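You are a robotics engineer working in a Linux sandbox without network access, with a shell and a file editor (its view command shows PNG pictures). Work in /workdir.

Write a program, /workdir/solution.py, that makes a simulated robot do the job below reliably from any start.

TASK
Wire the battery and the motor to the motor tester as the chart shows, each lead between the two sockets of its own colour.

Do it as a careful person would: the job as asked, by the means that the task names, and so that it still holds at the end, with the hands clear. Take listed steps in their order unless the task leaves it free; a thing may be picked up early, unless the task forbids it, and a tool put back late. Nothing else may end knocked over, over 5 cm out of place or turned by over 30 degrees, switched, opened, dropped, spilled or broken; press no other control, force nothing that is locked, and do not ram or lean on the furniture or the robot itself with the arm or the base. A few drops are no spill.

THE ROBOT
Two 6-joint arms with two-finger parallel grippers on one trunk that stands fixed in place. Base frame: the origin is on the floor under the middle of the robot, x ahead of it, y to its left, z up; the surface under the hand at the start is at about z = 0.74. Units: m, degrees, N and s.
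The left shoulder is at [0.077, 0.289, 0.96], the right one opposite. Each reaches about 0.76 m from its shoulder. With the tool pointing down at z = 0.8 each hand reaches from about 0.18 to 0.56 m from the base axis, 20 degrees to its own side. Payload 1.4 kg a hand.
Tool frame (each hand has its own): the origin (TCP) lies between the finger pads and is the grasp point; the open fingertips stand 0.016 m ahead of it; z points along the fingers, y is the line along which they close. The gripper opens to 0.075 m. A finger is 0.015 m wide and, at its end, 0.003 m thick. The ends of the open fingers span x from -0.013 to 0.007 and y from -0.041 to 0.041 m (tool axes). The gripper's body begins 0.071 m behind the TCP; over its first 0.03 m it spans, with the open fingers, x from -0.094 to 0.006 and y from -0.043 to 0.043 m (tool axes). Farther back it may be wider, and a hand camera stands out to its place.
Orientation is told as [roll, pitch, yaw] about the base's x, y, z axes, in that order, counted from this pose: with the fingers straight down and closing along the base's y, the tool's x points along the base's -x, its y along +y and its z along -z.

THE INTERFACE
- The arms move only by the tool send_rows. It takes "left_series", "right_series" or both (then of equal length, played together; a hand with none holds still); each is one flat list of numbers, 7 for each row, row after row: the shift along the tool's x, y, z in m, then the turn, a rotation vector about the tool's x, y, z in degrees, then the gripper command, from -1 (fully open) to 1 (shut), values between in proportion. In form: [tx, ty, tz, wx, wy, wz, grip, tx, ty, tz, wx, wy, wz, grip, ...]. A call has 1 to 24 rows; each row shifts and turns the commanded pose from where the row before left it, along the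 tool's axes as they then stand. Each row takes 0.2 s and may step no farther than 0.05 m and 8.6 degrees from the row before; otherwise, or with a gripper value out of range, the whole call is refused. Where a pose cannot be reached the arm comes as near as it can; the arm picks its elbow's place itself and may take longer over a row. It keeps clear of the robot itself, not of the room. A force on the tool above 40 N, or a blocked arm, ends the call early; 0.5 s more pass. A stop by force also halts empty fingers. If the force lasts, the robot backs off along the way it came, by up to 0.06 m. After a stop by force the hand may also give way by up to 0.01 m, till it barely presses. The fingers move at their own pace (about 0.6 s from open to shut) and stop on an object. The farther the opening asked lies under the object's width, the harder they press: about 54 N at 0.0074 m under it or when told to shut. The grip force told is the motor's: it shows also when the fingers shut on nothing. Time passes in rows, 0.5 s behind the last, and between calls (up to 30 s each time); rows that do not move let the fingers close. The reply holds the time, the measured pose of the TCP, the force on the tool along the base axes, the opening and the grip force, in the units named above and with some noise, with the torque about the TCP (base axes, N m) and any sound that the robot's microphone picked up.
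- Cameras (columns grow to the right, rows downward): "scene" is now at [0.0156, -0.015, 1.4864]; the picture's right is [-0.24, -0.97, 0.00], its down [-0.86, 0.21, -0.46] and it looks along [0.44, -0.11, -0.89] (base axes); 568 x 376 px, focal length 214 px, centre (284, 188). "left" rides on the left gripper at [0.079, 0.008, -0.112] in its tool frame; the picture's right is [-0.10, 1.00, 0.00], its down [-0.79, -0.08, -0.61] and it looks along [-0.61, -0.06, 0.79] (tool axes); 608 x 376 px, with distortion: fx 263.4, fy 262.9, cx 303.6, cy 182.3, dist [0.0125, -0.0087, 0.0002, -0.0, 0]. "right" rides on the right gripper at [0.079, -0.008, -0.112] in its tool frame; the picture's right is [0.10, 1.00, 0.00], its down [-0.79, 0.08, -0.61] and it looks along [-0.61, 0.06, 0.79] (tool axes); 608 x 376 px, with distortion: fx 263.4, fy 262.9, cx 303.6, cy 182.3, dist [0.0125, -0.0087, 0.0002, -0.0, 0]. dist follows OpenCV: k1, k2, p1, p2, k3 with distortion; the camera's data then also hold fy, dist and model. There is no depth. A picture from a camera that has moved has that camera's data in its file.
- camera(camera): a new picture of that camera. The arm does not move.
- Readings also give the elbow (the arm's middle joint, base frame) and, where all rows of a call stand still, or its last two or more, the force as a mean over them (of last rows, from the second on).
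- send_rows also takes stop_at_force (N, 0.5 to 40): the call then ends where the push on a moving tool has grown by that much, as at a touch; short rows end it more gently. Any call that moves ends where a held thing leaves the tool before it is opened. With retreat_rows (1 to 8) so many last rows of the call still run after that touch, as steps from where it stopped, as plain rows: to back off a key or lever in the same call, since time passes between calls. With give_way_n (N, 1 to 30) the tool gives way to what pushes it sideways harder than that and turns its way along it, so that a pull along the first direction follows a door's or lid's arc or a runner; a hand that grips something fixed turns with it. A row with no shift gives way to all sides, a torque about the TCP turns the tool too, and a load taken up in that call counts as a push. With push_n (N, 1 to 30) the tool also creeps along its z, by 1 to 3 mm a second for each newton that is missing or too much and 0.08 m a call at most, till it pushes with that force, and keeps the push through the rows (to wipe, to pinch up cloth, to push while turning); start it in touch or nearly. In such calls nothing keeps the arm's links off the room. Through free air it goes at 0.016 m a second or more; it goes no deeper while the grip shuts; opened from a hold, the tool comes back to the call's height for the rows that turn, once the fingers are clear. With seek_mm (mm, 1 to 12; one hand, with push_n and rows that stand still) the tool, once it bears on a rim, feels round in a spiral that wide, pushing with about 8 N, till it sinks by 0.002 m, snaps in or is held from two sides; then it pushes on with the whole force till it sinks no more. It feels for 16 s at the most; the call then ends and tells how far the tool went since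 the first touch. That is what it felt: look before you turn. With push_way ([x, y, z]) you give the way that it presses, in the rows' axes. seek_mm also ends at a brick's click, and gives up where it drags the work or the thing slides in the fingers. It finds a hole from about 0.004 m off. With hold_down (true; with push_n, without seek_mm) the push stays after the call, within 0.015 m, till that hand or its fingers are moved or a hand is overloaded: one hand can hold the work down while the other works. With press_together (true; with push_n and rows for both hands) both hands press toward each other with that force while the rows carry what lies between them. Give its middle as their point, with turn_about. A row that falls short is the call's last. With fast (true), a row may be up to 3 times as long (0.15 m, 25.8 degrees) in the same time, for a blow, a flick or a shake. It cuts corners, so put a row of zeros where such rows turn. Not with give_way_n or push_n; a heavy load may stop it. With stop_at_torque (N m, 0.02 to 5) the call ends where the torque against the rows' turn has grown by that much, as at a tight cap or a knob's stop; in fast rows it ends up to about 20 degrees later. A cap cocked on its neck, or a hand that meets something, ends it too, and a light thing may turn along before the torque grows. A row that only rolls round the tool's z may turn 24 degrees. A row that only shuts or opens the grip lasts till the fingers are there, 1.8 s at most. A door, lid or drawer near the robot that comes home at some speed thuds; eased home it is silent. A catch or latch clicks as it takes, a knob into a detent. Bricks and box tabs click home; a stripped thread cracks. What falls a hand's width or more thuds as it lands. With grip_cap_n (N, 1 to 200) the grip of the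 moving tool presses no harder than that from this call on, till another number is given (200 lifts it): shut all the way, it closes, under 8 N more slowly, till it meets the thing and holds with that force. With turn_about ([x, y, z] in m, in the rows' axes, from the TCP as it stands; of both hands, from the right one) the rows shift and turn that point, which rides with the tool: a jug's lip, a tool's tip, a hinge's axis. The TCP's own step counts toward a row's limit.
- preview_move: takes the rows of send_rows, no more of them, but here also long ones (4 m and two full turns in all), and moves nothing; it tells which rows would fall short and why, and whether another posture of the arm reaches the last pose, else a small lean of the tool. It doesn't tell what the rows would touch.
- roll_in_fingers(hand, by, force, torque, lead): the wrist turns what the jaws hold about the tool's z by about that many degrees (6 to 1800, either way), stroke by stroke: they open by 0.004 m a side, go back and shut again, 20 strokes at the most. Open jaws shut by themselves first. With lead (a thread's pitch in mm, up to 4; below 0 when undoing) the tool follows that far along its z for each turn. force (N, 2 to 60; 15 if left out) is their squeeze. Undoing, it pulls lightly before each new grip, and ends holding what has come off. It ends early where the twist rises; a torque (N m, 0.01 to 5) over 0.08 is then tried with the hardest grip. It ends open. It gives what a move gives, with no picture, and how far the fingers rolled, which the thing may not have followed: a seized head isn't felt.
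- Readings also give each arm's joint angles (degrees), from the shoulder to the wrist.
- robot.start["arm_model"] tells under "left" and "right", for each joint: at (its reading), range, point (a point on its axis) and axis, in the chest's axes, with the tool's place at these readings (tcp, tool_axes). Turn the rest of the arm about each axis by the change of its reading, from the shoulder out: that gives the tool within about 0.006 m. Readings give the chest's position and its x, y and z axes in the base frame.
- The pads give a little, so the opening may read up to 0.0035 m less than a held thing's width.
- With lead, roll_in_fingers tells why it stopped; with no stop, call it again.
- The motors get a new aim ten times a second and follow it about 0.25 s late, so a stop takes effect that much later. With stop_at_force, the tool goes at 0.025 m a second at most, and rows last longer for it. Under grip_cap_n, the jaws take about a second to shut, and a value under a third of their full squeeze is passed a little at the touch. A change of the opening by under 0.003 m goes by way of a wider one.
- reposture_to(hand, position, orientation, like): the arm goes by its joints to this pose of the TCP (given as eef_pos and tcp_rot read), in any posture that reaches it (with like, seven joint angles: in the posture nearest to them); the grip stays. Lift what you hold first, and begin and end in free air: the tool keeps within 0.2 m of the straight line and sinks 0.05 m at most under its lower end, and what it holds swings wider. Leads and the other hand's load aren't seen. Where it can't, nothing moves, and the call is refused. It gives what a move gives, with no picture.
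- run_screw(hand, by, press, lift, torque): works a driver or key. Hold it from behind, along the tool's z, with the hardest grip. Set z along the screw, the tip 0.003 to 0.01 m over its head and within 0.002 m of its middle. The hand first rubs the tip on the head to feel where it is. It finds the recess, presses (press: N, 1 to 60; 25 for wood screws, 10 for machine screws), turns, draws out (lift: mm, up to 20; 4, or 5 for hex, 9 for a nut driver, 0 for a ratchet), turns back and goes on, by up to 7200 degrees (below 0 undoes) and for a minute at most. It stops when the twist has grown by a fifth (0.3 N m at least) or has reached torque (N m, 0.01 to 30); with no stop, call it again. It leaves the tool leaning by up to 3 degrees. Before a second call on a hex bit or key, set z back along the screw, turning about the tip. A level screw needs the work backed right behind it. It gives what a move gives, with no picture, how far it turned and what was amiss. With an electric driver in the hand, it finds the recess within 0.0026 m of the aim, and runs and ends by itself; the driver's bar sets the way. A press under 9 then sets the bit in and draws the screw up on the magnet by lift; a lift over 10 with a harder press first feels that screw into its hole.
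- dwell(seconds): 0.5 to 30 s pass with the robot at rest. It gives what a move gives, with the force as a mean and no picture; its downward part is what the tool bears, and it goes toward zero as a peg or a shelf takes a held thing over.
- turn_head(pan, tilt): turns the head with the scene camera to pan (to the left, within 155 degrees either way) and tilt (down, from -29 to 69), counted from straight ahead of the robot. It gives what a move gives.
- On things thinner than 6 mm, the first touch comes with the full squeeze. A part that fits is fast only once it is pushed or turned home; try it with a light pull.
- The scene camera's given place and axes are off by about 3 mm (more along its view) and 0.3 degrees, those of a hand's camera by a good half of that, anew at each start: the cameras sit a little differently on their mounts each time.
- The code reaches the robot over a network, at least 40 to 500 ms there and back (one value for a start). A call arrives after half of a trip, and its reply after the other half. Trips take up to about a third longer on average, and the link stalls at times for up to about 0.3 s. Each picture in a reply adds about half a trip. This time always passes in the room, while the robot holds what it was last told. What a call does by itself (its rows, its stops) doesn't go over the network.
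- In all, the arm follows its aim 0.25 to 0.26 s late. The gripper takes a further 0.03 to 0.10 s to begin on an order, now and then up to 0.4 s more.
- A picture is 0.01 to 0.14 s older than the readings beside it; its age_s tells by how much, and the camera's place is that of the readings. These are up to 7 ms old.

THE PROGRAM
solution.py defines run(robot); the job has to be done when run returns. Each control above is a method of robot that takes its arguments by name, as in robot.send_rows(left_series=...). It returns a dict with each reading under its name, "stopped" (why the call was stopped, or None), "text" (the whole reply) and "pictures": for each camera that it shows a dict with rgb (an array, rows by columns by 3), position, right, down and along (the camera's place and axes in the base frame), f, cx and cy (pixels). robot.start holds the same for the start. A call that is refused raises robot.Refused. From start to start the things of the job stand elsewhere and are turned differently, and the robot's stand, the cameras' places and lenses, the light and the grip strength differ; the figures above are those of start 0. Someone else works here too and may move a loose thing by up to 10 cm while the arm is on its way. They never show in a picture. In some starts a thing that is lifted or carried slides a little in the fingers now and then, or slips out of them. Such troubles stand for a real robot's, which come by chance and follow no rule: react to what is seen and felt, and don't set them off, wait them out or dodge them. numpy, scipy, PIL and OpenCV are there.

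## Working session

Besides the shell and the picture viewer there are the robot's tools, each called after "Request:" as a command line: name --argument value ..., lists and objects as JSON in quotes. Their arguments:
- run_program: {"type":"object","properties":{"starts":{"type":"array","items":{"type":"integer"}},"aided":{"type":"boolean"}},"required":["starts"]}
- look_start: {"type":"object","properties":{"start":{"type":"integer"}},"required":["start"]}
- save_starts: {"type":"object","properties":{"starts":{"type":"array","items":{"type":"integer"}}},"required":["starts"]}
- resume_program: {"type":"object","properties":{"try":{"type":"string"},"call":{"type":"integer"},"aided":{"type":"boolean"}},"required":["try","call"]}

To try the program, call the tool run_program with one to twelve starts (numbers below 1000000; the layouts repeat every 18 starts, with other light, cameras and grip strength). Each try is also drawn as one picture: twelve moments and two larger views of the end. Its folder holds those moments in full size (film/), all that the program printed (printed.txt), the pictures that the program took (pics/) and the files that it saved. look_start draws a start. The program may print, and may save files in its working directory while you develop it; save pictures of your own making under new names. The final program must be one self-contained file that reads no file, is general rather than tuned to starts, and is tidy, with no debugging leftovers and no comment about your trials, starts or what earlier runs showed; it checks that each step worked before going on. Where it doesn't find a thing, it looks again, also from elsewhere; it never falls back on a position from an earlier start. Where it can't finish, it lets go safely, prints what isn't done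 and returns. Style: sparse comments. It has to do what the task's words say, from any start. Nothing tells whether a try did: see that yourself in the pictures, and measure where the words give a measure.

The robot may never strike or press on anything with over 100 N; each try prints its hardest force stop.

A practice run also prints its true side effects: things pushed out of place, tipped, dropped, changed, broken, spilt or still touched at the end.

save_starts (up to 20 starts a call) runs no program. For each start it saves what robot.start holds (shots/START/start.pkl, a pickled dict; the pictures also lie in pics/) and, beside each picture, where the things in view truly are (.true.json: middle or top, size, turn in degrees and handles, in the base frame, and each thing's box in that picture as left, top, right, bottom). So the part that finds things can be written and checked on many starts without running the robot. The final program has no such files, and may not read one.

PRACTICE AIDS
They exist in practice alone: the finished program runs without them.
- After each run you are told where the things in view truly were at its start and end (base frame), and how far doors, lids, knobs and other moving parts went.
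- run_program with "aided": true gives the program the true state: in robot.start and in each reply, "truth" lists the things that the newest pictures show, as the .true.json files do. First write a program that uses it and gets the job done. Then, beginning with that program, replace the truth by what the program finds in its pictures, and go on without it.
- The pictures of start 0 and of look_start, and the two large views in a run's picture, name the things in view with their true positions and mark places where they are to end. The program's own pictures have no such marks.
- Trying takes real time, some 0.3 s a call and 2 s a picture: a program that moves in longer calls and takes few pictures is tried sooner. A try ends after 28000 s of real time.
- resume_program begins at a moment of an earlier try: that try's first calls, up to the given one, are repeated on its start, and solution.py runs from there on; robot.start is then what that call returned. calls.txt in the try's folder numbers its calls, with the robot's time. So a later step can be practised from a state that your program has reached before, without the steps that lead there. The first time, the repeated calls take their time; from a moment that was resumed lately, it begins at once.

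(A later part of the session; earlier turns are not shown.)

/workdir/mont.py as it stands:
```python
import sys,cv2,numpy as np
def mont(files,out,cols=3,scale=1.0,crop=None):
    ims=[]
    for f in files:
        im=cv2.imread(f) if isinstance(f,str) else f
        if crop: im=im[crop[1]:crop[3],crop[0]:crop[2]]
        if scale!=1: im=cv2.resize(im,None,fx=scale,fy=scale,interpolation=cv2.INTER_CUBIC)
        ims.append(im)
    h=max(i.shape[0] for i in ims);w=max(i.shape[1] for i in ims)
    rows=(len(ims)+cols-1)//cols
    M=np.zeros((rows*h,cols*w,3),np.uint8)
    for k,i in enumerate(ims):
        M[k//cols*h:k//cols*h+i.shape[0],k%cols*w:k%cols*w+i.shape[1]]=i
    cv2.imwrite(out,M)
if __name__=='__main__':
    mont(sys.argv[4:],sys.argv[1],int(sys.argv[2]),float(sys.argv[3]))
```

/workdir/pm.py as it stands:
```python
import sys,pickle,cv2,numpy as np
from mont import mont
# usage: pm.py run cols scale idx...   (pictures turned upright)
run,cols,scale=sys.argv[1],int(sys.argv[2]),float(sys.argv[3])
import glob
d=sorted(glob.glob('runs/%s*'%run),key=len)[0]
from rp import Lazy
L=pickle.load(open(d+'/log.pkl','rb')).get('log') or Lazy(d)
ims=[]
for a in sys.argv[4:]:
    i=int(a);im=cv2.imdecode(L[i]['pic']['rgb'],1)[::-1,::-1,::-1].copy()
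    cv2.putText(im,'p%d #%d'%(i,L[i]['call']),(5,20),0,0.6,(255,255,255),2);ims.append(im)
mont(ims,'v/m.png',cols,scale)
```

Request:
run_program --starts '[2,3,4,5,6,7,8,9,10,11,12,13]' --aided true

```text
start 2: the program ran to its end; ended at 706 s after 464 calls; force stops 0; side effects: none; picture: runs/015_start2/film.png
truly, at the start (base frame, m): black lead middle [0.345, 0.071, 0.743]; black plug middle [0.408, 0.139, 0.746], turned -58.0 degrees; black plug middle [0.434, 0.098, 0.746], turned -58.0 degrees; orange lead middle [0.232, -0.071, 0.743]; orange plug middle [0.318, -0.036, 0.746], turned -83.0 degrees; orange plug middle [0.324, -0.084, 0.746], turned -83.0 degrees; red lead middle [0.338, -0.082, 0.743]; red plug middle [0.421, -0.042, 0.746], turned -79.0 degrees; red plug middle [0.43, -0.09, 0.746], turned -79.0 degrees; blue lead middle [0.267, -0.138, 0.743]; blue plug middle [0.355, -0.163, 0.746], turned -121.0 degrees; blue plug middle [0.331, -0.204, 0.746], turned -121.0 degrees; yellow lead middle [0.358, -0.209, 0.743]; yellow plug middle [0.417, -0.134, 0.746], turned -76.0 degrees; yellow plug middle [0.429, -0.181, 0.746], turned -76.0 degrees; brown card tray left inner wall middle [0.363, -0.436, 0.741], turned to 0.0 degrees (shut 90.0, open 0.0)
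truly, at the end (base frame, m): black lead middle [0.431, 0.004, 0.785]; black plug middle [0.48, 0.07, 0.77], turned -90.0 degrees; black plug middle [0.481, -0.056, 0.77], turned 90.0 degrees; orange lead middle [0.41, -0.229, 0.763]; orange plug middle [0.481, -0.293, 0.77], turned -91.0 degrees; orange plug middle [0.481, -0.152, 0.77], turned -89.0 degrees; red lead middle [0.422, 0.045, 0.761]; red plug middle [0.478, -0.028, 0.77], turned -91.0 degrees; red plug middle [0.481, 0.1, 0.77], turned -88.0 degrees; blue lead middle [0.443, -0.141, 0.77]; blue plug middle [0.48, -0.237, 0.77], turned -92.0 degrees; blue plug middle [0.48, -0.096, 0.77], turned -90.0 degrees; yellow lead middle [0.403, -0.207, 0.756]; yellow plug middle [0.481, -0.124, 0.77], turned -89.0 degrees; yellow plug middle [0.48, -0.265, 0.77], turned -90.0 degrees; brown card tray left inner wall middle [0.363, -0.436, 0.741], turned to 0.0 degrees (shut 90.0, open 0.0)
truly, parts that move: brown card tray left inner wall turns from 90 (shut) to 0 (open) degrees: 0 at the start, 0 to 0 on the way, 0 at the end
END calls 464 pictures 118 filled 10 real 1058 cpu 42

start 3: the program ran to its end; ended at 769 s after 489 calls; force stops 0; side effects: none; picture: runs/015_start3/film.png
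truly, at the start (base frame, m): black lead middle [0.219, 0.197, 0.743]; black plug middle [0.311, 0.205, 0.746], turned -100.0 degrees; black plug middle [0.303, 0.158, 0.746], turned -100.0 degrees; orange lead middle [0.33, 0.082, 0.743]; orange plug middle [0.418, 0.112, 0.746], turned -86.0 degrees; orange plug middle [0.422, 0.064, 0.746], turned -86.0 degrees; red lead middle [0.271, -0.02, 0.743]; red plug middle [0.339, 0.046, 0.746], turned -59.0 degrees; red plug middle [0.36, 0.0, 0.746], turned -60.0 degrees; blue lead middle [0.352, -0.009, 0.743]; blue plug middle [0.445, -0.01, 0.746], turned -106.0 degrees; blue plug middle [0.432, -0.056, 0.746], turned -105.0 degrees; yellow lead middle [0.334, -0.092, 0.743]; yellow plug middle [0.422, -0.121, 0.746], turned -124.0 degrees; yellow plug middle [0.396, -0.162, 0.746], turned -124.0 degrees; brown card tray left inner wall middle [0.363, -0.336, 0.741], turned to 0.0 degrees (shut 90.0, open 0.0)
truly, at the end (base frame, m): black lead middle [0.22, 0.198, 0.743]; black plug middle [0.312, 0.203, 0.746], turned -104.0 degrees; black plug middle [0.303, 0.158, 0.746], turned -100.0 degrees; orange lead middle [0.406, -0.124, 0.77]; orange plug middle [0.481, -0.193, 0.77], turned -90.0 degrees; orange plug middle [0.48, -0.052, 0.77], turned -89.0 degrees; red lead middle [0.41, 0.137, 0.766]; red plug middle [0.481, 0.072, 0.77], turned -91.0 degrees; red plug middle [0.481, 0.2, 0.77], turned -89.0 degrees; blue lead middle [0.399, -0.066, 0.758]; blue plug middle [0.481, 0.004, 0.77], turned -89.0 degrees; blue plug middle [0.481, -0.137, 0.77], turned -91.0 degrees; yellow lead middle [0.399, -0.096, 0.756]; yellow plug middle [0.481, -0.024, 0.77], turned -89.0 degrees; yellow plug middle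 [0.48, -0.165, 0.77], turned -90.0 degrees; brown card tray left front ear middle [0.274, -0.397, 0.741], turned to 0.0 degrees (shut 90.0, open 0.0)
truly, parts that move: brown card tray left inner wall turns from 90 (shut) to 0 (open) degrees: 0 at the start, 0 to 0 on the way, 0 at the end; brown card tray left front ear turns from 90 (shut) to 0 (open) degrees: 0 at the start, 0 to 0 on the way, 0 at the end; brown card tray left wall top turns from 90 (shut) to 0 (open) degrees: 0 at the start, 0 to 0 on the way, 0 at the end; brown card tray left outer wall turns from 90 (shut) to 0 (open) degrees: 0 at the start, 0 to 0 on the way, 0 at the end
Not done: the black lead is not plugged into the battery.
Not done: the black lead is not plugged into the tester.
END calls 489 pictures 145 filled 8 real 909 cpu 78

start 4: the program ran to its end; ended at 751 s after 491 calls; force stops 0; side effects: none; picture: runs/015_start4/film.png
truly, at the start (base frame, m): black lead middle [0.23, 0.191, 0.743]; black plug middle [0.321, 0.208, 0.746], turned -95.0 degrees; black plug middle [0.317, 0.16, 0.746], turned -95.0 degrees; orange lead middle [0.362, 0.178, 0.743]; orange plug middle [0.447, 0.164, 0.746], turned -115.0 degrees; orange plug middle [0.427, 0.12, 0.746], turned -115.0 degrees; red lead middle [0.263, 0.066, 0.744]; red plug middle [0.354, 0.084, 0.746], turned -93.0 degrees; red plug middle [0.35, 0.036, 0.746], turned -94.0 degrees; blue lead middle [0.342, 0.089, 0.743]; blue plug middle [0.433, 0.075, 0.746], turned -113.0 degrees; blue plug middle [0.414, 0.031, 0.746], turned -113.0 degrees; yellow lead middle [0.237, -0.124, 0.743]; yellow plug middle [0.327, -0.101, 0.746], turned -90.0 degrees; yellow plug middle [0.326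, -0.149, 0.746], turned -90.0 degrees; brown card tray left inner wall middle [0.363, -0.286, 0.741], turned to 0.0 degrees (shut 90.0, open 0.0)
truly, at the end (base frame, m): black lead middle [0.397, 0.16, 0.756]; black plug middle [0.479, 0.22, 0.77], turned -90.0 degrees; black plug middle [0.48, 0.094, 0.77], turned -91.0 degrees; orange lead middle [0.413, -0.082, 0.761]; orange plug middle [0.481, -0.143, 0.77], turned -90.0 degrees; orange plug middle [0.481, -0.002, 0.77], turned -89.0 degrees; red lead middle [0.407, 0.192, 0.768]; red plug middle [0.48, 0.122, 0.77], turned -91.0 degrees; red plug middle [0.481, 0.25, 0.77], turned -89.0 degrees; blue lead middle [0.41, -0.028, 0.763]; blue plug middle [0.481, -0.087, 0.77], turned -90.0 degrees; blue plug middle [0.481, 0.054, 0.77], turned -89.0 degrees; yellow lead middle [0.399, -0.045, 0.757]; yellow plug middle [0.481, 0.026, 0.77], turned -89.0 degrees; yellow plug middle [0.481, -0.115, 0.77], turned -90.0 degrees; brown card tray left front ear middle [0.274, -0.347, 0.741], turned to 0.0 degrees (shut 90.0, open 0.0)
truly, parts that move: brown card tray left inner wall turns from 90 (shut) to 0 (open) degrees: 0 at the start, 0 to 0 on the way, 0 at the end; brown card tray left front ear turns from 90 (shut) to 0 (open) degrees: 0 at the start, 0 to 0 on the way, 0 at the end
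END calls 491 pictures 113 filled 10 real 866 cpu 38

start 5: the program ran to its end; ended at 693 s after 446 calls; force stops 0; side effects: none; picture: runs/015_start5/film.png
truly, at the start (base frame, m): black lead middle [0.282, 0.379, 0.743]; black plug middle [0.375, 0.375, 0.746], turned -107.0 degrees; black plug middle [0.361, 0.329, 0.746], turned -107.0 degrees; orange lead middle [0.271, 0.205, 0.743]; orange plug middle [0.363, 0.217, 0.746], turned -97.0 degrees; orange plug middle [0.357, 0.17, 0.746], turned -97.0 degrees; red lead middle [0.23, 0.121, 0.743]; red plug middle [0.322, 0.131, 0.746], turned -99.0 degrees; red plug middle [0.315, 0.084, 0.746], turned -99.0 degrees; blue lead middle [0.223, 0.031, 0.743]; blue plug middle [0.315, 0.041, 0.746], turned -99.0 degrees; blue plug middle [0.308, -0.007, 0.746], turned -99.0 degrees; yellow lead middle [0.241, -0.069, 0.743]; yellow plug middle [0.334, -0.064, 0.746], turned -102.0 degrees; yellow plug middle [0.324, -0.111, 0.746], turned -102.0 degrees; brown card tray left inner wall middle [0.313, -0.236, 0.741], turned to 0.0 degrees (shut 90.0, open 0.0)
truly, at the end (base frame, m): black lead middle [0.36, 0.203, 0.759]; black plug middle [0.431, 0.144, 0.77], turned -91.0 degrees; black plug middle [0.43, 0.27, 0.77], turned -89.0 degrees; orange lead middle [0.356, -0.024, 0.768]; orange plug middle [0.431, -0.093, 0.77], turned -90.0 degrees; orange plug middle [0.431, 0.048, 0.77], turned -89.0 degrees; red lead middle [0.359, 0.236, 0.759]; red plug middle [0.431, 0.172, 0.77], turned -91.0 degrees; red plug middle [0.43, 0.3, 0.77], turned -89.0 degrees; blue lead middle [0.35, 0.034, 0.755]; blue plug middle [0.431, 0.104, 0.77], turned -90.0 degrees; blue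 plug middle [0.431, -0.037, 0.77], turned -90.0 degrees; yellow lead middle [0.349, 0.006, 0.757]; yellow plug middle [0.431, 0.076, 0.77], turned -89.0 degrees; yellow plug middle [0.431, -0.065, 0.77], turned -90.0 degrees; brown card tray left outer wall middle [0.313, -0.295, 0.741], turned to 0.0 degrees (shut 90.0, open 0.0)
truly, parts that move: brown card tray left inner wall turns from 90 (shut) to 0 (open) degrees: 0 at the start, 0 to 0 on the way, 0 at the end; brown card tray left front ear turns from 90 (shut) to 0 (open) degrees: 0 at the start, 0 to 0 on the way, 0 at the end; brown card tray left outer wall turns from 90 (shut) to 0 (open) degrees: 0 at the start, 0 to 0 on the way, 0 at the end
END calls 446 pictures 111 filled 10 real 776 cpu 39

start 6: the program ran to its end; ended at 610 s after 407 calls; force stops 0; side effects: none; picture: runs/015_start6/film.png
truly, at the start (base frame, m): black lead middle [0.385, 0.33, 0.743]; black plug middle [0.471, 0.297, 0.746], turned -126.0 degrees; black plug middle [0.443, 0.258, 0.746], turned -126.0 degrees; orange lead middle [0.402, 0.123, 0.743]; orange plug middle [0.473, 0.177, 0.746], turned -62.0 degrees; orange plug middle [0.496, 0.135, 0.746], turned -62.0 degrees; red lead middle [0.315, 0.084, 0.743]; red plug middle [0.407, 0.079, 0.746], turned -108.0 degrees; red plug middle [0.392, 0.033, 0.746], turned -108.0 degrees; blue lead middle [0.406, -0.029, 0.743]; blue plug middle [0.485, 0.029, 0.746], turned -66.0 degrees; blue plug middle [0.491, -0.018, 0.746], turned -63.0 degrees; yellow lead middle [0.399, -0.142, 0.746]; yellow plug middle [0.483, -0.111, 0.746], turned 121.0 degrees; yellow plug middle [0.48, -0.135, 0.748], turned 82.0 degrees; brown card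 tray front wall middle [0.323, -0.47, 0.741], turned to 0.0 degrees (shut 90.0, open 0.0)
truly, at the end (base frame, m): black lead middle [0.459, 0.155, 0.759]; black plug middle [0.529, 0.094, 0.77], turned -91.0 degrees; black plug middle [0.53, 0.22, 0.77], turned -89.0 degrees; orange lead middle [0.455, -0.074, 0.765]; orange plug middle [0.53, -0.143, 0.77], turned -91.0 degrees; orange plug middle [0.531, -0.002, 0.77], turned -89.0 degrees; red lead middle [0.472, 0.194, 0.768]; red plug middle [0.53, 0.25, 0.77], turned -59.0 degrees; red plug middle [0.53, 0.122, 0.77], turned -91.0 degrees; blue lead middle [0.45, -0.015, 0.755]; blue plug middle [0.531, 0.054, 0.77], turned -89.0 degrees; blue plug middle [0.531, -0.087, 0.77], turned -91.0 degrees; yellow lead middle [0.448, -0.049, 0.774]; yellow plug middle [0.531, -0.115, 0.77], turned 90.0 degrees; yellow plug middle [0.531, 0.026, 0.77], turned 91.0 degrees; brown card tray left front ear middle [0.324, -0.347, 0.741], turned to 0.0 degrees (shut 90.0, open 0.0)
truly, parts that move: brown card tray front wall turns from 90 (shut) to 0 (open) degrees: 0 at the start, 0 to 0 on the way, 0 at the end; brown card tray left front ear turns from 90 (shut) to 0 (open) degrees: 0 at the start, 0 to 0 on the way, 0 at the end; brown card tray left outer wall turns from 90 (shut) to 0 (open) degrees: 0 at the start, 0 to 0 on the way, 0 at the end; brown card tray left inner wall turns from 90 (shut) to 0 (open) degrees: 0 at the start, 0 to 0 on the way, 0 at the end; brown card tray left wall top turns from 90 (shut) to 0 (open) degrees: 0 at the start, 0 to 0 on the way, 0 at the end
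END calls 407 pictures 99 filled 10 real 782 cpu 41

start 7: the program ran to its end; ended at 528 s after 326 calls; force stops 0; side effects: none; picture: runs/015_start7/film.png
truly, at the start (base frame, m): black lead middle [0.335, 0.136, 0.743]; black plug middle [0.421, 0.171, 0.746], turned -83.0 degrees; black plug middle [0.427, 0.123, 0.746], turned -83.0 degrees; orange lead middle [0.298, 0.04, 0.745]; orange plug middle [0.372, 0.088, 0.746], turned -71.0 degrees; orange plug middle [0.384, 0.072, 0.746], turned -58.0 degrees; red lead middle [0.318, -0.001, 0.743]; red plug middle [0.41, -0.018, 0.746], turned -115.0 degrees; red plug middle [0.389, -0.061, 0.746], turned -116.0 degrees; blue lead middle [0.34, -0.119, 0.747]; blue plug middle [0.43, -0.105, 0.746], turned -97.0 degrees; blue plug middle [0.425, -0.153, 0.746], turned -97.0 degrees; yellow lead middle [0.226, -0.153, 0.743]; yellow plug middle [0.317, -0.134, 0.746], turned -93.0 degrees; yellow plug middle [0.315, -0.182, 0.746], turned -93.0 degrees; brown card tray left inner wall middle [0.363, -0.386, 0.741], turned to 0.0 degrees (shut 90.0, open 0.0)
truly, at the end (base frame, m): black lead middle [0.411, 0.055, 0.757]; black plug middle [0.48, -0.006, 0.77], turned -90.0 degrees; black plug middle [0.48, 0.12, 0.77], turned -89.0 degrees; orange lead middle [0.41, -0.173, 0.765]; orange plug middle [0.481, -0.243, 0.77], turned -90.0 degrees; orange plug middle [0.48, -0.102, 0.77], turned -89.0 degrees; red lead middle [0.396, 0.086, 0.762]; red plug middle [0.48, 0.15, 0.77], turned -89.0 degrees; red plug middle [0.481, 0.022, 0.77], turned -90.0 degrees; blue lead middle [0.401, -0.117, 0.753]; blue plug middle [0.481, -0.046, 0.77], turned -90.0 degrees;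 blue plug middle [0.481, -0.187, 0.77], turned -91.0 degrees; yellow lead middle [0.397, -0.148, 0.766]; yellow plug middle [0.481, -0.074, 0.77], turned -90.0 degrees; yellow plug middle [0.48, -0.215, 0.77], turned -91.0 degrees; brown card tray left inner wall middle [0.363, -0.386, 0.741], turned to 0.0 degrees (shut 90.0, open 0.0)
truly, parts that move: brown card tray left inner wall turns from 90 (shut) to 0 (open) degrees: 0 at the start, 0 to 0 on the way, 0 at the end
END calls 326 pictures 78 filled 10 real 705 cpu 26

start 8: the program ran to its end; ended at 1078 s after 691 calls; force stops 0; side effects: none; picture: runs/015_start8/film.png
truly, at the start (base frame, m): black lead middle [0.218, 0.256, 0.743]; black plug middle [0.311, 0.259, 0.746], turned -103.0 degrees; black plug middle [0.3, 0.213, 0.746], turned -103.0 degrees; orange lead middle [0.305, 0.136, 0.745]; orange plug middle [0.39, 0.165, 0.746], turned -85.0 degrees; orange plug middle [0.394, 0.117, 0.746], turned -85.0 degrees; red lead middle [0.235, 0.143, 0.743]; red plug middle [0.326, 0.16, 0.746], turned -95.0 degrees; red plug middle [0.322, 0.112, 0.746], turned -95.0 degrees; blue lead middle [0.25, 0.026, 0.743]; blue plug middle [0.34, 0.046, 0.746], turned -92.0 degrees; blue plug middle [0.338, -0.002, 0.746], turned -92.0 degrees; yellow lead middle [0.26, -0.108, 0.743]; yellow plug middle [0.346, -0.073, 0.746], turned -83.0 degrees; yellow plug middle [0.352, -0.12, 0.746], turned -83.0 degrees; brown card tray left inner wall middle [0.313, -0.286, 0.741], turned to 0.0 degrees (shut 90.0, open 0.0)
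truly, at the end (base frame, m): black lead middle [0.348, 0.154, 0.755]; black plug middle [0.43, 0.22, 0.77], turned -90.0 degrees; black plug middle [0.43, 0.094, 0.77], turned -90.0 degrees; orange lead middle [0.361, -0.072, 0.767]; orange plug middle [0.43, -0.143, 0.77], turned -91.0 degrees; orange plug middle [0.43, -0.002, 0.77], turned -89.0 degrees; red lead middle [0.36, 0.185, 0.76]; red plug middle [0.431, 0.122, 0.77], turned -91.0 degrees; red plug middle [0.431, 0.25, 0.77], turned -89.0 degrees; blue lead middle [0.35, -0.018, 0.755]; blue plug middle [0.431, 0.054, 0.77], turned -89.0 degrees; blue plug middle [0.43, -0.087, 0.77], turned -91.0 degrees; yellow lead middle [0.374, -0.037, 0.764]; yellow plug middle [0.431, 0.026, 0.77], turned -90.0 degrees; yellow plug middle [0.431, -0.115, 0.77], turned -91.0 degrees; brown card tray left front ear middle [0.224, -0.347, 0.741], turned to 0.0 degrees (shut 90.0, open 0.0)
truly, parts that move: brown card tray left inner wall turns from 90 (shut) to 0 (open) degrees: 0 at the start, 0 to 0 on the way, 0 at the end; brown card tray left outer wall turns from 90 (shut) to 0 (open) degrees: 0 at the start, 0 to 0 on the way, 0 at the end; brown card tray left front ear turns from 90 (shut) to 0 (open) degrees: 0 at the start, 0 to 0 on the way, 0 at the end
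END calls 691 pictures 160 filled 10 real 1217 cpu 63

start 9: the program ran to its end; ended at 1074 s after 602 calls; force stops 0; side effects: rig red plug on the floor; rig red plug on the floor; rig blue lead is still touched; picture: runs/015_start9/film.png
truly, at the start (base frame, m): black lead middle [0.466, 0.352, 0.743]; black plug middle [0.558, 0.36, 0.746], turned -100.0 degrees; black plug middle [0.55, 0.312, 0.746], turned -100.0 degrees; orange lead middle [0.369, 0.126, 0.744]; orange plug middle [0.428, 0.197, 0.746], turned -55.0 degrees; orange plug middle [0.458, 0.156, 0.746], turned -56.0 degrees; red lead middle [0.353, 0.104, 0.743]; red plug middle [0.446, 0.108, 0.746], turned -102.0 degrees; red plug middle [0.434, 0.056, 0.746], turned -105.0 degrees; blue lead middle [0.402, 0.032, 0.743]; blue plug middle [0.496, 0.034, 0.746], turned -107.0 degrees; blue plug middle [0.482, -0.012, 0.746], turned -107.0 degrees; yellow lead middle [0.404, -0.109, 0.743]; yellow plug middle [0.493, -0.136, 0.746], turned -122.0 degrees; yellow plug middle [0.468, -0.177, 0.746], turned -122.0 degrees; brown card tray left inner wall middle [0.413, -0.286, 0.741], turned to 0.0 degrees (shut 90.0, open 0.0)
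truly, at the end (base frame, m): black lead middle [0.476, 0.143, 0.764]; black plug middle [0.531, 0.22, 0.77], turned -89.0 degrees; black plug middle [0.53, 0.094, 0.77], turned -90.0 degrees; orange lead middle [0.469, -0.057, 0.788]; orange plug middle [0.531, -0.142, 0.77], turned -91.0 degrees; orange plug middle [0.531, -0.002, 0.77], turned -90.0 degrees; blue lead middle [0.247, 0.311, 0.912]; blue plug middle [0.305, 0.299, 0.881], turned -96.0 degrees; blue plug middle [0.255, 0.305, 0.802], turned -164.0 degrees; yellow lead middle [0.467, -0.042, 0.77]; yellow plug middle [0.53, -0.115, 0.77], turned -91.0 degrees; yellow plug middle [0.531, 0.026, 0.77], turned -90.0 degrees; brown card tray left front ear middle [0.324, -0.347, 0.742], turned to 0.0 degrees (shut 90.0, open 0.0); brown card tray front wall middle [0.323, -0.47, 0.741], turned to -0.0 degrees (shut 90.0, open 0.0); brown card tray left outer wall middle [0.413, -0.345, 0.741], turned to 0.0 degrees (shut 90.0, open 0.0); brown card tray left wall top middle [0.413, -0.315, 0.741], turned to 0.0 degrees (shut 90.0, open 0.0)
truly, parts that move: brown card tray left inner wall turns from 90 (shut) to 0 (open) degrees: 0 at the start, 0 to 0 on the way, 0 at the end; brown card tray left front ear turns from 90 (shut) to 0 (open) degrees: 0 at the start, 0 to 0 on the way, 0 at the end; brown card tray left outer wall turns from 90 (shut) to 0 (open) degrees: 0 at the start, 0 to 0 on the way, 0 at the end; brown card tray front wall turns from 90 (shut) to 0 (open) degrees: -0 at the start, -0 to -0 on the way, -0 at the end; brown card tray left wall top turns from 90 (shut) to 0 (open) degrees: 0 at the start, 0 to 0 on the way, 0 at the end
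Not done: the red lead is not plugged into the battery.
Not done: the red lead is not plugged into the tester.
Not done: the blue lead is not plugged into the tester.
Not done: the blue lead is not plugged into the motor.
END calls 602 pictures 171 filled 6 real 1683 cpu 75

start 10: the program ran to its end; ended at 637 s after 373 calls; force stops 0; side effects: none; picture: runs/015_start10/film.png
truly, at the start (base frame, m): black lead middle [0.273, 0.119, 0.743]; black plug middle [0.363, 0.142, 0.746], turned -90.0 degrees; black plug middle [0.362, 0.094, 0.746], turned -90.0 degrees; orange lead middle [0.298, 0.001, 0.743]; orange plug middle [0.381, 0.042, 0.746], turned -78.0 degrees; orange plug middle [0.391, -0.005, 0.746], turned -79.0 degrees; red lead middle [0.241, -0.056, 0.743]; red plug middle [0.332, -0.038, 0.746], turned -93.0 degrees; red plug middle [0.327, -0.085, 0.746], turned -94.0 degrees; blue lead middle [0.265, -0.132, 0.743]; blue plug middle [0.358, -0.129, 0.746], turned -103.0 degrees; blue plug middle [0.347, -0.176, 0.746], turned -103.0 degrees; yellow lead middle [0.301, -0.216, 0.743]; yellow plug middle [0.388, -0.246, 0.746], turned -124.0 degrees; yellow plug middle [0.361, -0.286, 0.746], turned -124.0 degrees; brown card tray left inner wall middle [0.313, -0.436, 0.741], turned to 0.0 degrees (shut 90.0, open 0.0)
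truly, at the end (base frame, m): black lead middle [0.36, 0.003, 0.759]; black plug middle [0.431, -0.056, 0.77], turned -90.0 degrees; black plug middle [0.431, 0.07, 0.77], turned -89.0 degrees; orange lead middle [0.362, -0.222, 0.766]; orange plug middle [0.43, -0.293, 0.77], turned -91.0 degrees; orange plug middle [0.43, -0.152, 0.77], turned -89.0 degrees; red lead middle [0.359, 0.037, 0.763]; red plug middle [0.431, -0.028, 0.77], turned -91.0 degrees; red plug middle [0.43, 0.1, 0.77], turned -89.0 degrees; blue lead middle [0.358, -0.149, 0.76]; blue plug middle [0.43, -0.096, 0.77], turned -90.0 degrees; blue plug middle [0.43, -0.237, 0.77], turned -90.0 degrees; yellow lead middle [0.37, -0.187, 0.765]; yellow plug middle [0.43, -0.124, 0.77], turned -90.0 degrees; yellow plug middle [0.431, -0.265, 0.77], turned -91.0 degrees; brown card tray left inner wall middle [0.313, -0.436, 0.741], turned to 0.0 degrees (shut 90.0, open 0.0)
truly, parts that move: brown card tray left inner wall turns from 90 (shut) to 0 (open) degrees: 0 at the start, 0 to 0 on the way, 0 at the end
END calls 373 pictures 93 filled 10 real 781 cpu 34

start 11: the program ran to its end; ended at 627 s after 425 calls; force stops 0; side effects: none; picture: runs/015_start11/film.png
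truly, at the start (base frame, m): black lead middle [0.332, 0.356, 0.743]; black plug middle [0.423, 0.34, 0.746], turned -115.0 degrees; black plug middle [0.403, 0.296, 0.746], turned -115.0 degrees; orange lead middle [0.281, 0.177, 0.743]; orange plug middle [0.367, 0.213, 0.746], turned -82.0 degrees; orange plug middle [0.374, 0.165, 0.746], turned -82.0 degrees; red lead middle [0.325, 0.114, 0.743]; red plug middle [0.417, 0.121, 0.746], turned -100.0 degrees; red plug middle [0.408, 0.074, 0.746], turned -100.0 degrees; blue lead middle [0.348, 0.018, 0.743]; blue plug middle [0.439, 0.031, 0.746], turned -97.0 degrees; blue plug middle [0.434, -0.017, 0.746], turned -97.0 degrees; yellow lead middle [0.31, -0.138, 0.743]; yellow plug middle [0.388, -0.089, 0.746], turned -72.0 degrees; yellow plug middle [0.403, -0.134, 0.746], turned -72.0 degrees; brown card tray front wall middle [0.272, -0.42, 0.741], turned to 0.0 degrees (shut 90.0, open 0.0)
truly, at the end (base frame, m): black lead middle [0.41, 0.204, 0.76]; black plug middle [0.481, 0.144, 0.77], turned -90.0 degrees; black plug middle [0.481, 0.27, 0.77], turned -89.0 degrees; orange lead middle [0.424, -0.023, 0.778]; orange plug middle [0.481, 0.048, 0.77], turned -89.0 degrees; orange plug middle [0.481, -0.093, 0.77], turned 89.0 degrees; red lead middle [0.411, 0.241, 0.76]; red plug middle [0.479, 0.172, 0.77], turned -91.0 degrees; red plug middle [0.481, 0.3, 0.77], turned -89.0 degrees; blue lead middle [0.399, 0.033, 0.767]; blue plug middle [0.481, 0.104, 0.77], turned -89.0 degrees; blue plug middle [0.481, -0.037, 0.77], turned -91.0 degrees; yellow lead middle [0.41, 0.005, 0.764]; yellow plug middle [0.481, -0.065, 0.77], turned -91.0 degrees; yellow plug middle [0.48, 0.076, 0.77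], turned -89.0 degrees; brown card tray left front ear middle [0.274, -0.297, 0.741], turned to 0.0 degrees (shut 90.0, open 0.0)
truly, parts that move: brown card tray front wall turns from 90 (shut) to 0 (open) degrees: 0 at the start, 0 to 0 on the way, 0 at the end; brown card tray left front ear turns from 90 (shut) to 0 (open) degrees: 0 at the start, 0 to 0 on the way, 0 at the end; brown card tray left inner wall turns from 90 (shut) to 0 (open) degrees: 0 at the start, 0 to 0 on the way, 0 at the end
END calls 425 pictures 112 filled 10 real 824 cpu 35

start 12: the program ran to its end; ended at 523 s after 303 calls; force stops 0; side effects: none; picture: runs/015_start12/film.png
truly, at the start (base frame, m): black lead middle [0.266, 0.169, 0.743]; black plug middle [0.353, 0.137, 0.746], turned -125.0 degrees; black plug middle [0.325, 0.098, 0.746], turned -125.0 degrees; orange lead middle [0.267, 0.054, 0.743]; orange plug middle [0.359, 0.044, 0.746], turned -111.0 degrees; orange plug middle [0.342, -0.001, 0.746], turned -111.0 degrees; red lead middle [0.332, -0.039, 0.743]; red plug middle [0.424, -0.051, 0.746], turned -112.0 degrees; red plug middle [0.406, -0.095, 0.746], turned -112.0 degrees; blue lead middle [0.293, -0.196, 0.743]; blue plug middle [0.382, -0.169, 0.746], turned -88.0 degrees; blue plug middle [0.383, -0.217, 0.746], turned -88.0 degrees; yellow lead middle [0.319, -0.297, 0.743]; yellow plug middle [0.405, -0.261, 0.746], turned -82.0 degrees; yellow plug middle [0.412, -0.308, 0.746], turned -82.0 degrees; brown card tray left inner wall middle [0.363, -0.436, 0.741], turned to 0.0 degrees (shut 90.0, open 0.0)
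truly, at the end (base frame, m): black lead middle [0.407, 0.004, 0.765]; black plug middle [0.481, -0.056, 0.77], turned -90.0 degrees; black plug middle [0.479, 0.07, 0.77], turned -89.0 degrees; orange lead middle [0.442, -0.241, 0.777]; orange plug middle [0.48, -0.152, 0.77], turned -89.0 degrees; orange plug middle [0.481, -0.293, 0.77], turned 89.0 degrees; red lead middle [0.398, 0.035, 0.755]; red plug middle [0.481, 0.1, 0.77], turned -89.0 degrees; red plug middle [0.481, -0.028, 0.77], turned -90.0 degrees; blue lead middle [0.399, -0.166, 0.759]; blue plug middle [0.48, -0.096, 0.77], turned -89.0 degrees; blue plug middle [0.481, -0.237, 0.77], turned -90.0 degrees; yellow lead middle [0.398, -0.194, 0.76]; yellow plug middle [0.481, -0.124, 0.77], turned -90.0 degrees; yellow plug middle [0.481, -0.264, 0.77], turned -91.0 degrees; brown card tray left inner wall middle [0.363, -0.436, 0.741], turned to 0.0 degrees (shut 90.0, open 0.0)
truly, parts that move: brown card tray left inner wall turns from 90 (shut) to 0 (open) degrees: 0 at the start, 0 to 0 on the way, 0 at the end
END calls 303 pictures 74 filled 10 real 589 cpu 27

start 13: the program ran to its end; ended at 639 s after 425 calls; force stops 0; side effects: none; picture: runs/015_start13/film.png
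truly, at the start (base frame, m): black lead middle [0.266, 0.071, 0.744]; black plug middle [0.329, 0.137, 0.746], turned -59.0 degrees; black plug middle [0.355, 0.099, 0.746], turned -59.0 degrees; orange lead middle [0.258, 0.02, 0.744]; orange plug middle [0.351, 0.032, 0.746], turned -97.0 degrees; orange plug middle [0.343, -0.016, 0.746], turned -98.0 degrees; red lead middle [0.329, -0.109, 0.743]; red plug middle [0.415, -0.074, 0.746], turned -83.0 degrees; red plug middle [0.421, -0.122, 0.746], turned -83.0 degrees; blue lead middle [0.301, -0.193, 0.743]; blue plug middle [0.39, -0.168, 0.746], turned -89.0 degrees; blue plug middle [0.391, -0.216, 0.746], turned -89.0 degrees; yellow lead middle [0.233, -0.308, 0.743]; yellow plug middle [0.301, -0.244, 0.746], turned -62.0 degrees; yellow plug middle [0.324, -0.286, 0.746], turned -62.0 degrees; brown card tray left inner wall middle [0.363, -0.436, 0.741], turned to 0.0 degrees (shut 90.0, open 0.0)
truly, at the end (base frame, m): black lead middle [0.433, -0.035, 0.769]; black plug middle [0.48, 0.069, 0.77], turned -86.0 degrees; black plug middle [0.481, -0.056, 0.77], turned -89.0 degrees; orange lead middle [0.43, -0.185, 0.769]; orange plug middle [0.481, -0.292, 0.77], turned -93.0 degrees; orange plug middle [0.481, -0.151, 0.77], turned -93.0 degrees; red lead middle [0.397, 0.036, 0.757]; red plug middle [0.481, 0.1, 0.77], turned -89.0 degrees; red plug middle [0.481, -0.028, 0.77], turned -90.0 degrees; blue lead middle [0.399, -0.167, 0.754]; blue plug middle [0.479, -0.096, 0.77], turned -89.0 degrees; blue plug middle [0.48, -0.237, 0.77], turned -91.0 degrees; yellow lead middle [0.399, -0.2, 0.774]; yellow plug middle [0.481, -0.124, 0.77], turned -90.0 degrees; yellow plug middle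 [0.481, -0.265, 0.77], turned -90.0 degrees; brown card tray left inner wall middle [0.363, -0.436, 0.741], turned to 0.0 degrees (shut 90.0, open 0.0)
truly, parts that move: brown card tray left inner wall turns from 90 (shut) to 0 (open) degrees: 0 at the start, 0 to 0 on the way, 0 at the end
END calls 425 pictures 110 filled 10 real 959 cpu 35
```

```bash
cd /workdir; cat > ev.sh <<'E'
#!/bin/bash
# key events of a run
grep -E "PLAN|FAILED|RECOVER|TUG|DRAW_OUT|INSPECT|LOST|TOUCH HIGH|WITHOUT|reach|stop|pop|thud|close False" runs/$1/trace.txt | sed -E 's/ 74[0-9]\.[0-9] / /; s/cost [0-9.]+//; s/ +/ /g' | cut -c1-${2:-150}
E
chmod +x ev.sh; ./ev.sh 015_start9 | head -70
```

```text
#17 p6 t=25 PLAN left blue (496 31 y-18 p0.0) lean 20 tester blu[496 34 746 y-17 t90] blu[482 -12 746 y-17 t90]
#42 p12 t=69 PLAN right blue (492 -23 y-28 p-0.1) lean 20 motor blu[531 54 770 y0 t91] blu[496 -23 746 y-28 t90]
#72 p19 t=121 PLAN right yellow (494 -132 y-31 p0.5) lean 20 motor yel[493 -136 746 y-32 t90] yel[468 -177 746 y-32 t90]
#99 p25 t=169 PLAN right yellow (495 -190 y-26 p0.3) lean 26 tester yel[530 -115 770 y0 t90] yel[492 -195 746 y-27 t90]
#127 p32 t=217 PLAN left orange (456 160 y34 p0.4) lean 20 tester ora[428 197 746 y35 t90] ora[458 156 746 y34 t90]
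#155 p39 t=267 PLAN right orange (395 148 y79 p0.2) lean 20 motor ora[397 144 746 y78 t90] ora[531 -2 770 y0 t91]
 #164 p41 TOUCH HIGH 3.6
 #164 p41 PICK FAILED h 3.6 ora[397 144 746 y78 t90] ora[531 -2 770 y0 t91]
#167 p42 t=289 PLAN right orange (396 148 y79 p0.1) lean 20 motor ora[397 144 746 y78 t90] ora[531 -2 770 y0 t91]
#195 p48 t=340 PLAN left black (551 366 y-7 p0.3) lean 20 battery bla[558 360 746 y-10 t90] bla[550 312 746 y-10 t90]
#221 p54 t=387 PLAN left black (488 274 y67 p0.1) lean 20 tester bla[531 220 770 y1 t89] bla[495 268 746 y67 t90]
#278 p73 t=477 RECOVER red red[424 36 747 y149 t83] red[447 35 746 y231 t90]
#280 p74 TUG red red[424 36 747 y149 t83] red[447 35 746 y231 t90]
#280 p74 t=480 PLAN left red (445 41 y53 p0.1) lean 20 tester red[424 36 747 y149 t83] red[447 35 746 y231 t90]
 #299 left ['stopped in row 6 (left hand): the arm was blocked; the commanded pose is now the measured one'] [-3.2, -4.6, 0.3]
 #311 left ['stopped in row 4 (left hand): the arm was blocked; the commanded pose is now the measured one'] [-3.0, -3.7, 2.9]
 #330 left ['stopped in row 8 (left hand): the arm was blocked; the commanded pose is now the measured one'] [-1.4, -5.6, 1.3]
 #344 left ['stopped in row 3 (left hand): the arm was blocked; the commanded pose is now the measured one'] [-2.7, -4.5, 1.4]
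 #359 left ['heard: pop'] [-0.7, -20.8, -1.2]
 #371 p105 PLUG_IN FAILED ('tester', 'red') red[457 93 746 y-82 t90] red[502 127 772 y181 t91]
 #379 left ['heard: pop', 'stopped in row 4 (left hand): the held thing left the tool; the commanded pose is now the measured one'] [0.2, -0.7, 0.2]
#381 p106 t=651 INSPECT 8
#388 p109 t=663 PLAN right red (454 97 y91 p0.3) lean 20 None RELAY (386 63 746.0 y0 p0.0) red[456 94 746 y-84 t90] red[439 90 746 y236 t90]
#408 p113 t=700 RECOVER blue blu[307 305 878 y-5 t42] blu[258 297 772 y-89 t48]
#410 p114 t=703 RECOVER blue blu[307 305 878 y-5 t42] blu[258 297 772 y-89 t48]
#412 p115 TUG blue blu[307 305 878 y-5 t42] blu[258 297 772 y-89 t48]
#412 p115 t=708 RECOVER red red[464 -84 844 y-7 t62] red[280 -35 746 y211 t90]
#415 p116 TUG red red[288 -332 932 y26 t64] red[224 -353 697 y118 t36]
#415 p116 t=714 PLAN left blue (425 104 y48 p0.1) lean 20 tester blu[470 73 798 y19 t40] blu[426 98 747 y221 t92]
 #418 p117 PICK FAILED h 47.1 blu[486 112 748 y53 t70] blu[392 80 753 y201 t109]
#418 p117 t=718 PLAN right blue (395 92 y150 p-0.1) lean 8 None RELAY (448 18 746.0 y0 p0.0) blu[486 112 748 y53 t70] blu[392 80 753 y201 t109]
 #420 left ['stopped in row 6 (left hand): the held thing left the tool; the commanded pose is now the measured one'] [-2.1, 1.3, -0.6]
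 #422 right ['heard: thud, thud, thud'] [2.3, 1.7, -0.2]
 #424 p118 PICK FAILED h 47.2 blu[313 300 879 y-8 t44] blu[263 299 774 y-88 t49]
#424 p118 t=733 RECOVER red red[145 -422 6 y-8 t90] red[301 -431 6 y94 t90]
#428 p119 t=744 PLAN left blue (323 307 y-104 p0.7) lean 20 None RELAY (387 64 746.0 y0 p0.0) blu[426 304 796 y-73 t42] blu[331 311 746 y255 t90]
 #431 p120 PICK FAILED h 46.4 blu[283 262 748 y262 t73] blu[337 321 752 y10 t106]
#431 p120 t=749 PLAN left blue (329 319 y-19 p-0.2) lean 20 tester blu[283 262 748 y262 t73] blu[337 321 752 y10 t106]
 #435 p121 PICK FAILED h 45.5 blu[366 263 748 y-17 t75] blu[345 228 746 y28 t90]
#435 p121 t=757 PLAN left blue (345 227 y27 p0.3) lean 20 tester blu[366 263 748 y-17 t75] blu[345 228 746 y28 t90]
 #439 p122 PICK FAILED h 45.8 blu[411 216 749 y36 t69] blu[386 208 746 y106 t90]
#439 p122 t=763 PLAN left blue (387 216 y106 p0.1) lean 20 back None RELAY (387 65 746.0 y35 p0.0) blu[411 216 749 y36 t69] blu[386 208 746 y106 t90]
 #443 p123 PICK FAILED h 43.1 blu[370 133 748 y-70 t73] blu[415 179 753 y44 t108]
#443 p123 t=772 PLAN left blue (416 176 y16 p-0.1) lean 20 tester blu[370 133 748 y-70 t73] blu[415 179 753 y44 t108]
 #447 p124 PICK FAILED h 48.8 blu[471 157 749 y26 t69] blu[382 182 756 y173 t114]
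#447 p124 t=780 PLAN right blue (390 192 y90 p-0.4) lean 32 tester blu[471 157 749 y26 t69] blu[382 182 756 y173 t114]
 #452 p125 PICK FAILED h 43.4 blu[308 303 877 y2 t38] blu[250 297 796 y-70 t48]
#452 p125 t=790 RECOVER red red[145 -422 6 y-8 t90] red[301 -431 6 y94 t90]
#456 p126 TUG red red[145 -422 6 y-8 t90] red[301 -431 6 y94 t90]
#456 p126 t=798 PLAN left blue (301 94 y49 p12.0) lean 20 tester blu[368 27 798 y-1 t37] blu[302 89 747 y247 t82]
 #459 p127 PICK FAILED h 46.6 blu[361 104 748 y52 t77] blu[306 68 753 y144 t109]
#459 p127 t=804 PLAN right blue (313 75 y83 p-0.4) lean 20 motor blu[361 104 748 y52 t77] blu[306 68 753 y144 t109]
 #464 p128 PICK FAILED h 45.6 blu[309 306 878 y1 t38] blu[251 301 797 y-71 t48]
#464 p128 t=814 RECOVER red red[145 -422 6 y-8 t90] red[301 -431 6 y94 t90]
#468 p129 t=822 RECOVER red red[145 -422 6 y-8 t90] red[301 -431 6 y94 t90]
#470 p130 TUG red red[145 -422 6 y-8 t90] red[301 -431 6 y94 t90]
#470 p130 t=827 RECOVER red red[145 -422 6 y-8 t90] red[301 -431 6 y94 t90]
#473 p131 t=834 PLAN right blue (415 98 y68 p0.6) lean 20 motor blu[306 308 880 y0 t37] blu[248 304 798 y-72 t48]
 #476 p132 PICK FAILED h 45.6 blu[306 307 880 y0 t37] blu[248 304 798 y-72 t48]
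#476 p132 t=839 RECOVER red red[145 -422 6 y-8 t90] red[301 -431 6 y94 t90]
#480 p133 TUG red red[145 -422 6 y-8 t90] red[301 -431 6 y94 t90]
#480 p133 t=846 PLAN left blue (412 295 y22 p19.5) lean 20 tester blu[488 298 796 y1 t36] blu[418 293 748 y-61 t71]
 #483 p134 PICK FAILED h 47.2 blu[473 276 748 y28 t74] blu[408 296 752 y152 t108]
#483 p134 t=850 RECOVER red red[145 -422 6 y-8 t90] red[301 -431 6 y94 t90]
#486 p135 t=856 RECOVER red red[145 -422 6 y-8 t90] red[301 -431 6 y94 t90]
#488 p136 TUG red red[145 -422 6 y-8 t90] red[301 -431 6 y94 t90]
#488 p136 t=860 PLAN left blue (424 77 y51 p12.8) lean 20 tester blu[470 71 798 y25 t37] blu[426 72 747 y-40 t80]
 #491 p137 PICK FAILED h 45.9 blu[483 85 748 y56 t76] blu[407 67 753 y191 t109]
#491 p137 t=865 PLAN right blue (410 77 y104 p-0.6) lean 20 motor blu[483 85 748 y56 t76] blu[407 67 753 y191 t109]
 #496 p138 PICK FAILED h 46.7 blu[309 305 879 y1 t37] blu[249 302 800 y-72 t47]
```

View /workdir/runs/015_start9/film.png

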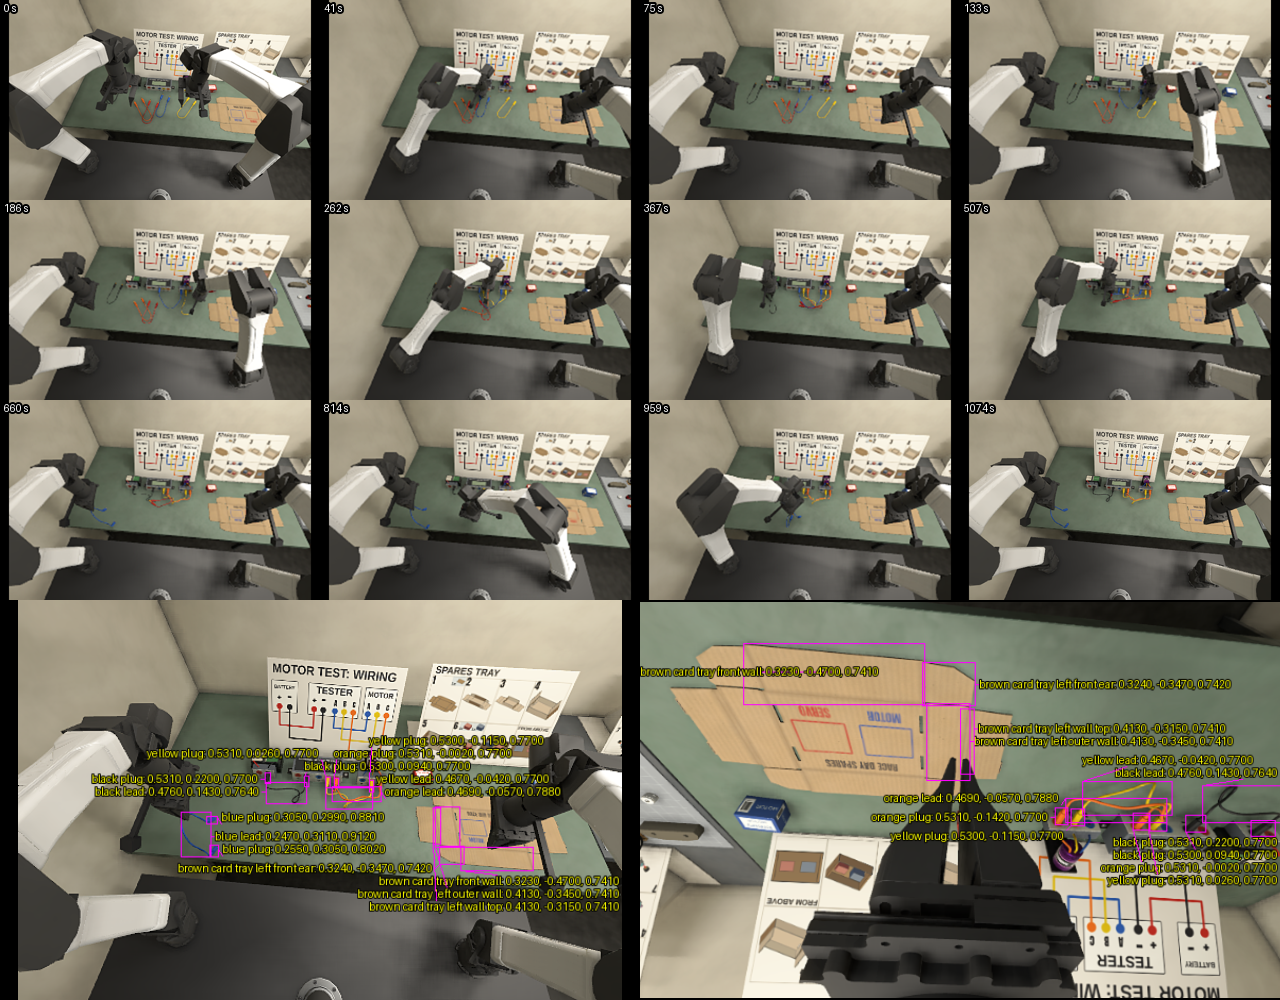

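```bash
cd /workdir; python3 pm.py 015_start9 3 0.85 6 32 48 74 75 76 77 78 105 110 112 113; sed -n '/^#280 p74 t=480/,/#299/p' runs/015_start9/trace.txt | cut -c1-170 | head; sed -n '/^#388 p109/,/^#412 p115 t/p' runs/015_start9/trace.txt | cut -c1-170
```

```text
#280 p74 t=480 PLAN left red (445 41 746.0 y53 p0.1) lean 20  tester  cost 0.0 red[424 36 747 y149 t83] red[447 35 746 y231 t90]
    #283 p75 scan left red(421 43 y80 p9 q0.79 c0.19) red(445 43 y53 q0.62 c0.02)
    #283 p75 follow True (444 43 746.0 y52 p1.0)
    #285 p76 follow True (444 42 746.3 y52 p0.8)
    #288 p76 soft w 11.2
    #289 p76 close True h 1.4 w 11.0
    #290 p77 watch far q0.53 (4 -0 -17.0 y0 p19.3) w 11.0 world (447 43 744.3 y52 p-1.1) red[420 37 747 y221 t83] red[449 34 746 y231 t91]
    #294 p78 watch far q0.62 (4 -0 -17.0 y-0 p19.4) w 11.0 world (494 105 777.7 y0 p-2.1) red[448 83 747 y-77 t88] red[493 98 781 y180 t92]
    #296 p79 watch near q0.63 (4 -0 -16.9 y0 p19.4) w 11.1 world (499 110 770.8 y1 p1.0) red[450 86 746 y-75 t90] red[499 103 774 y179 t89]
      #297 left [] [-6.1, -24.2, 0.2]
#388 p109 t=663 PLAN right red (454 97 746.0 y91 p0.3) lean 20  None RELAY (386 63 746.0 y0 p0.0) cost 1.9 red[456 94 746 y-84 t90] red[439 90 746 y236 t90]
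    #391 p110 scan right red(453 100 y97 q0.98 c0.07) red(436 96 y58 q0.90 c0.06)
    #391 p110 follow True (453 100 745.8 y96 p0.9)
    #393 p111 follow True (453 100 746.3 y96 p1.3)
    #397 p111 soft w 11.5
    #398 p111 close True h 1.1 w 10.7
    #399 p112 watch far q0.88 (18 0 -20.9 y0 p19.9) w 10.7 world (454 102 745.4 y97 p-0.7) red[457 94 746 y-85 t90] red[439 90 746 y236 t90]
    #408 p113 scan right 
#408 p113 t=700 RECOVER blue blu[307 305 878 y-5 t42] blu[258 297 772 y-89 t48]
    #410 p114 scan right 
#410 p114 t=703 RECOVER blue blu[307 305 878 y-5 t42] blu[258 297 772 y-89 t48]
    #412 p115 scan right 
#412 p115 TUG blue blu[307 305 878 y-5 t42] blu[258 297 772 y-89 t48]
#412 p115 tug done blue blu[307 305 878 y-5 t42] blu[258 297 772 y-89 t48]
```

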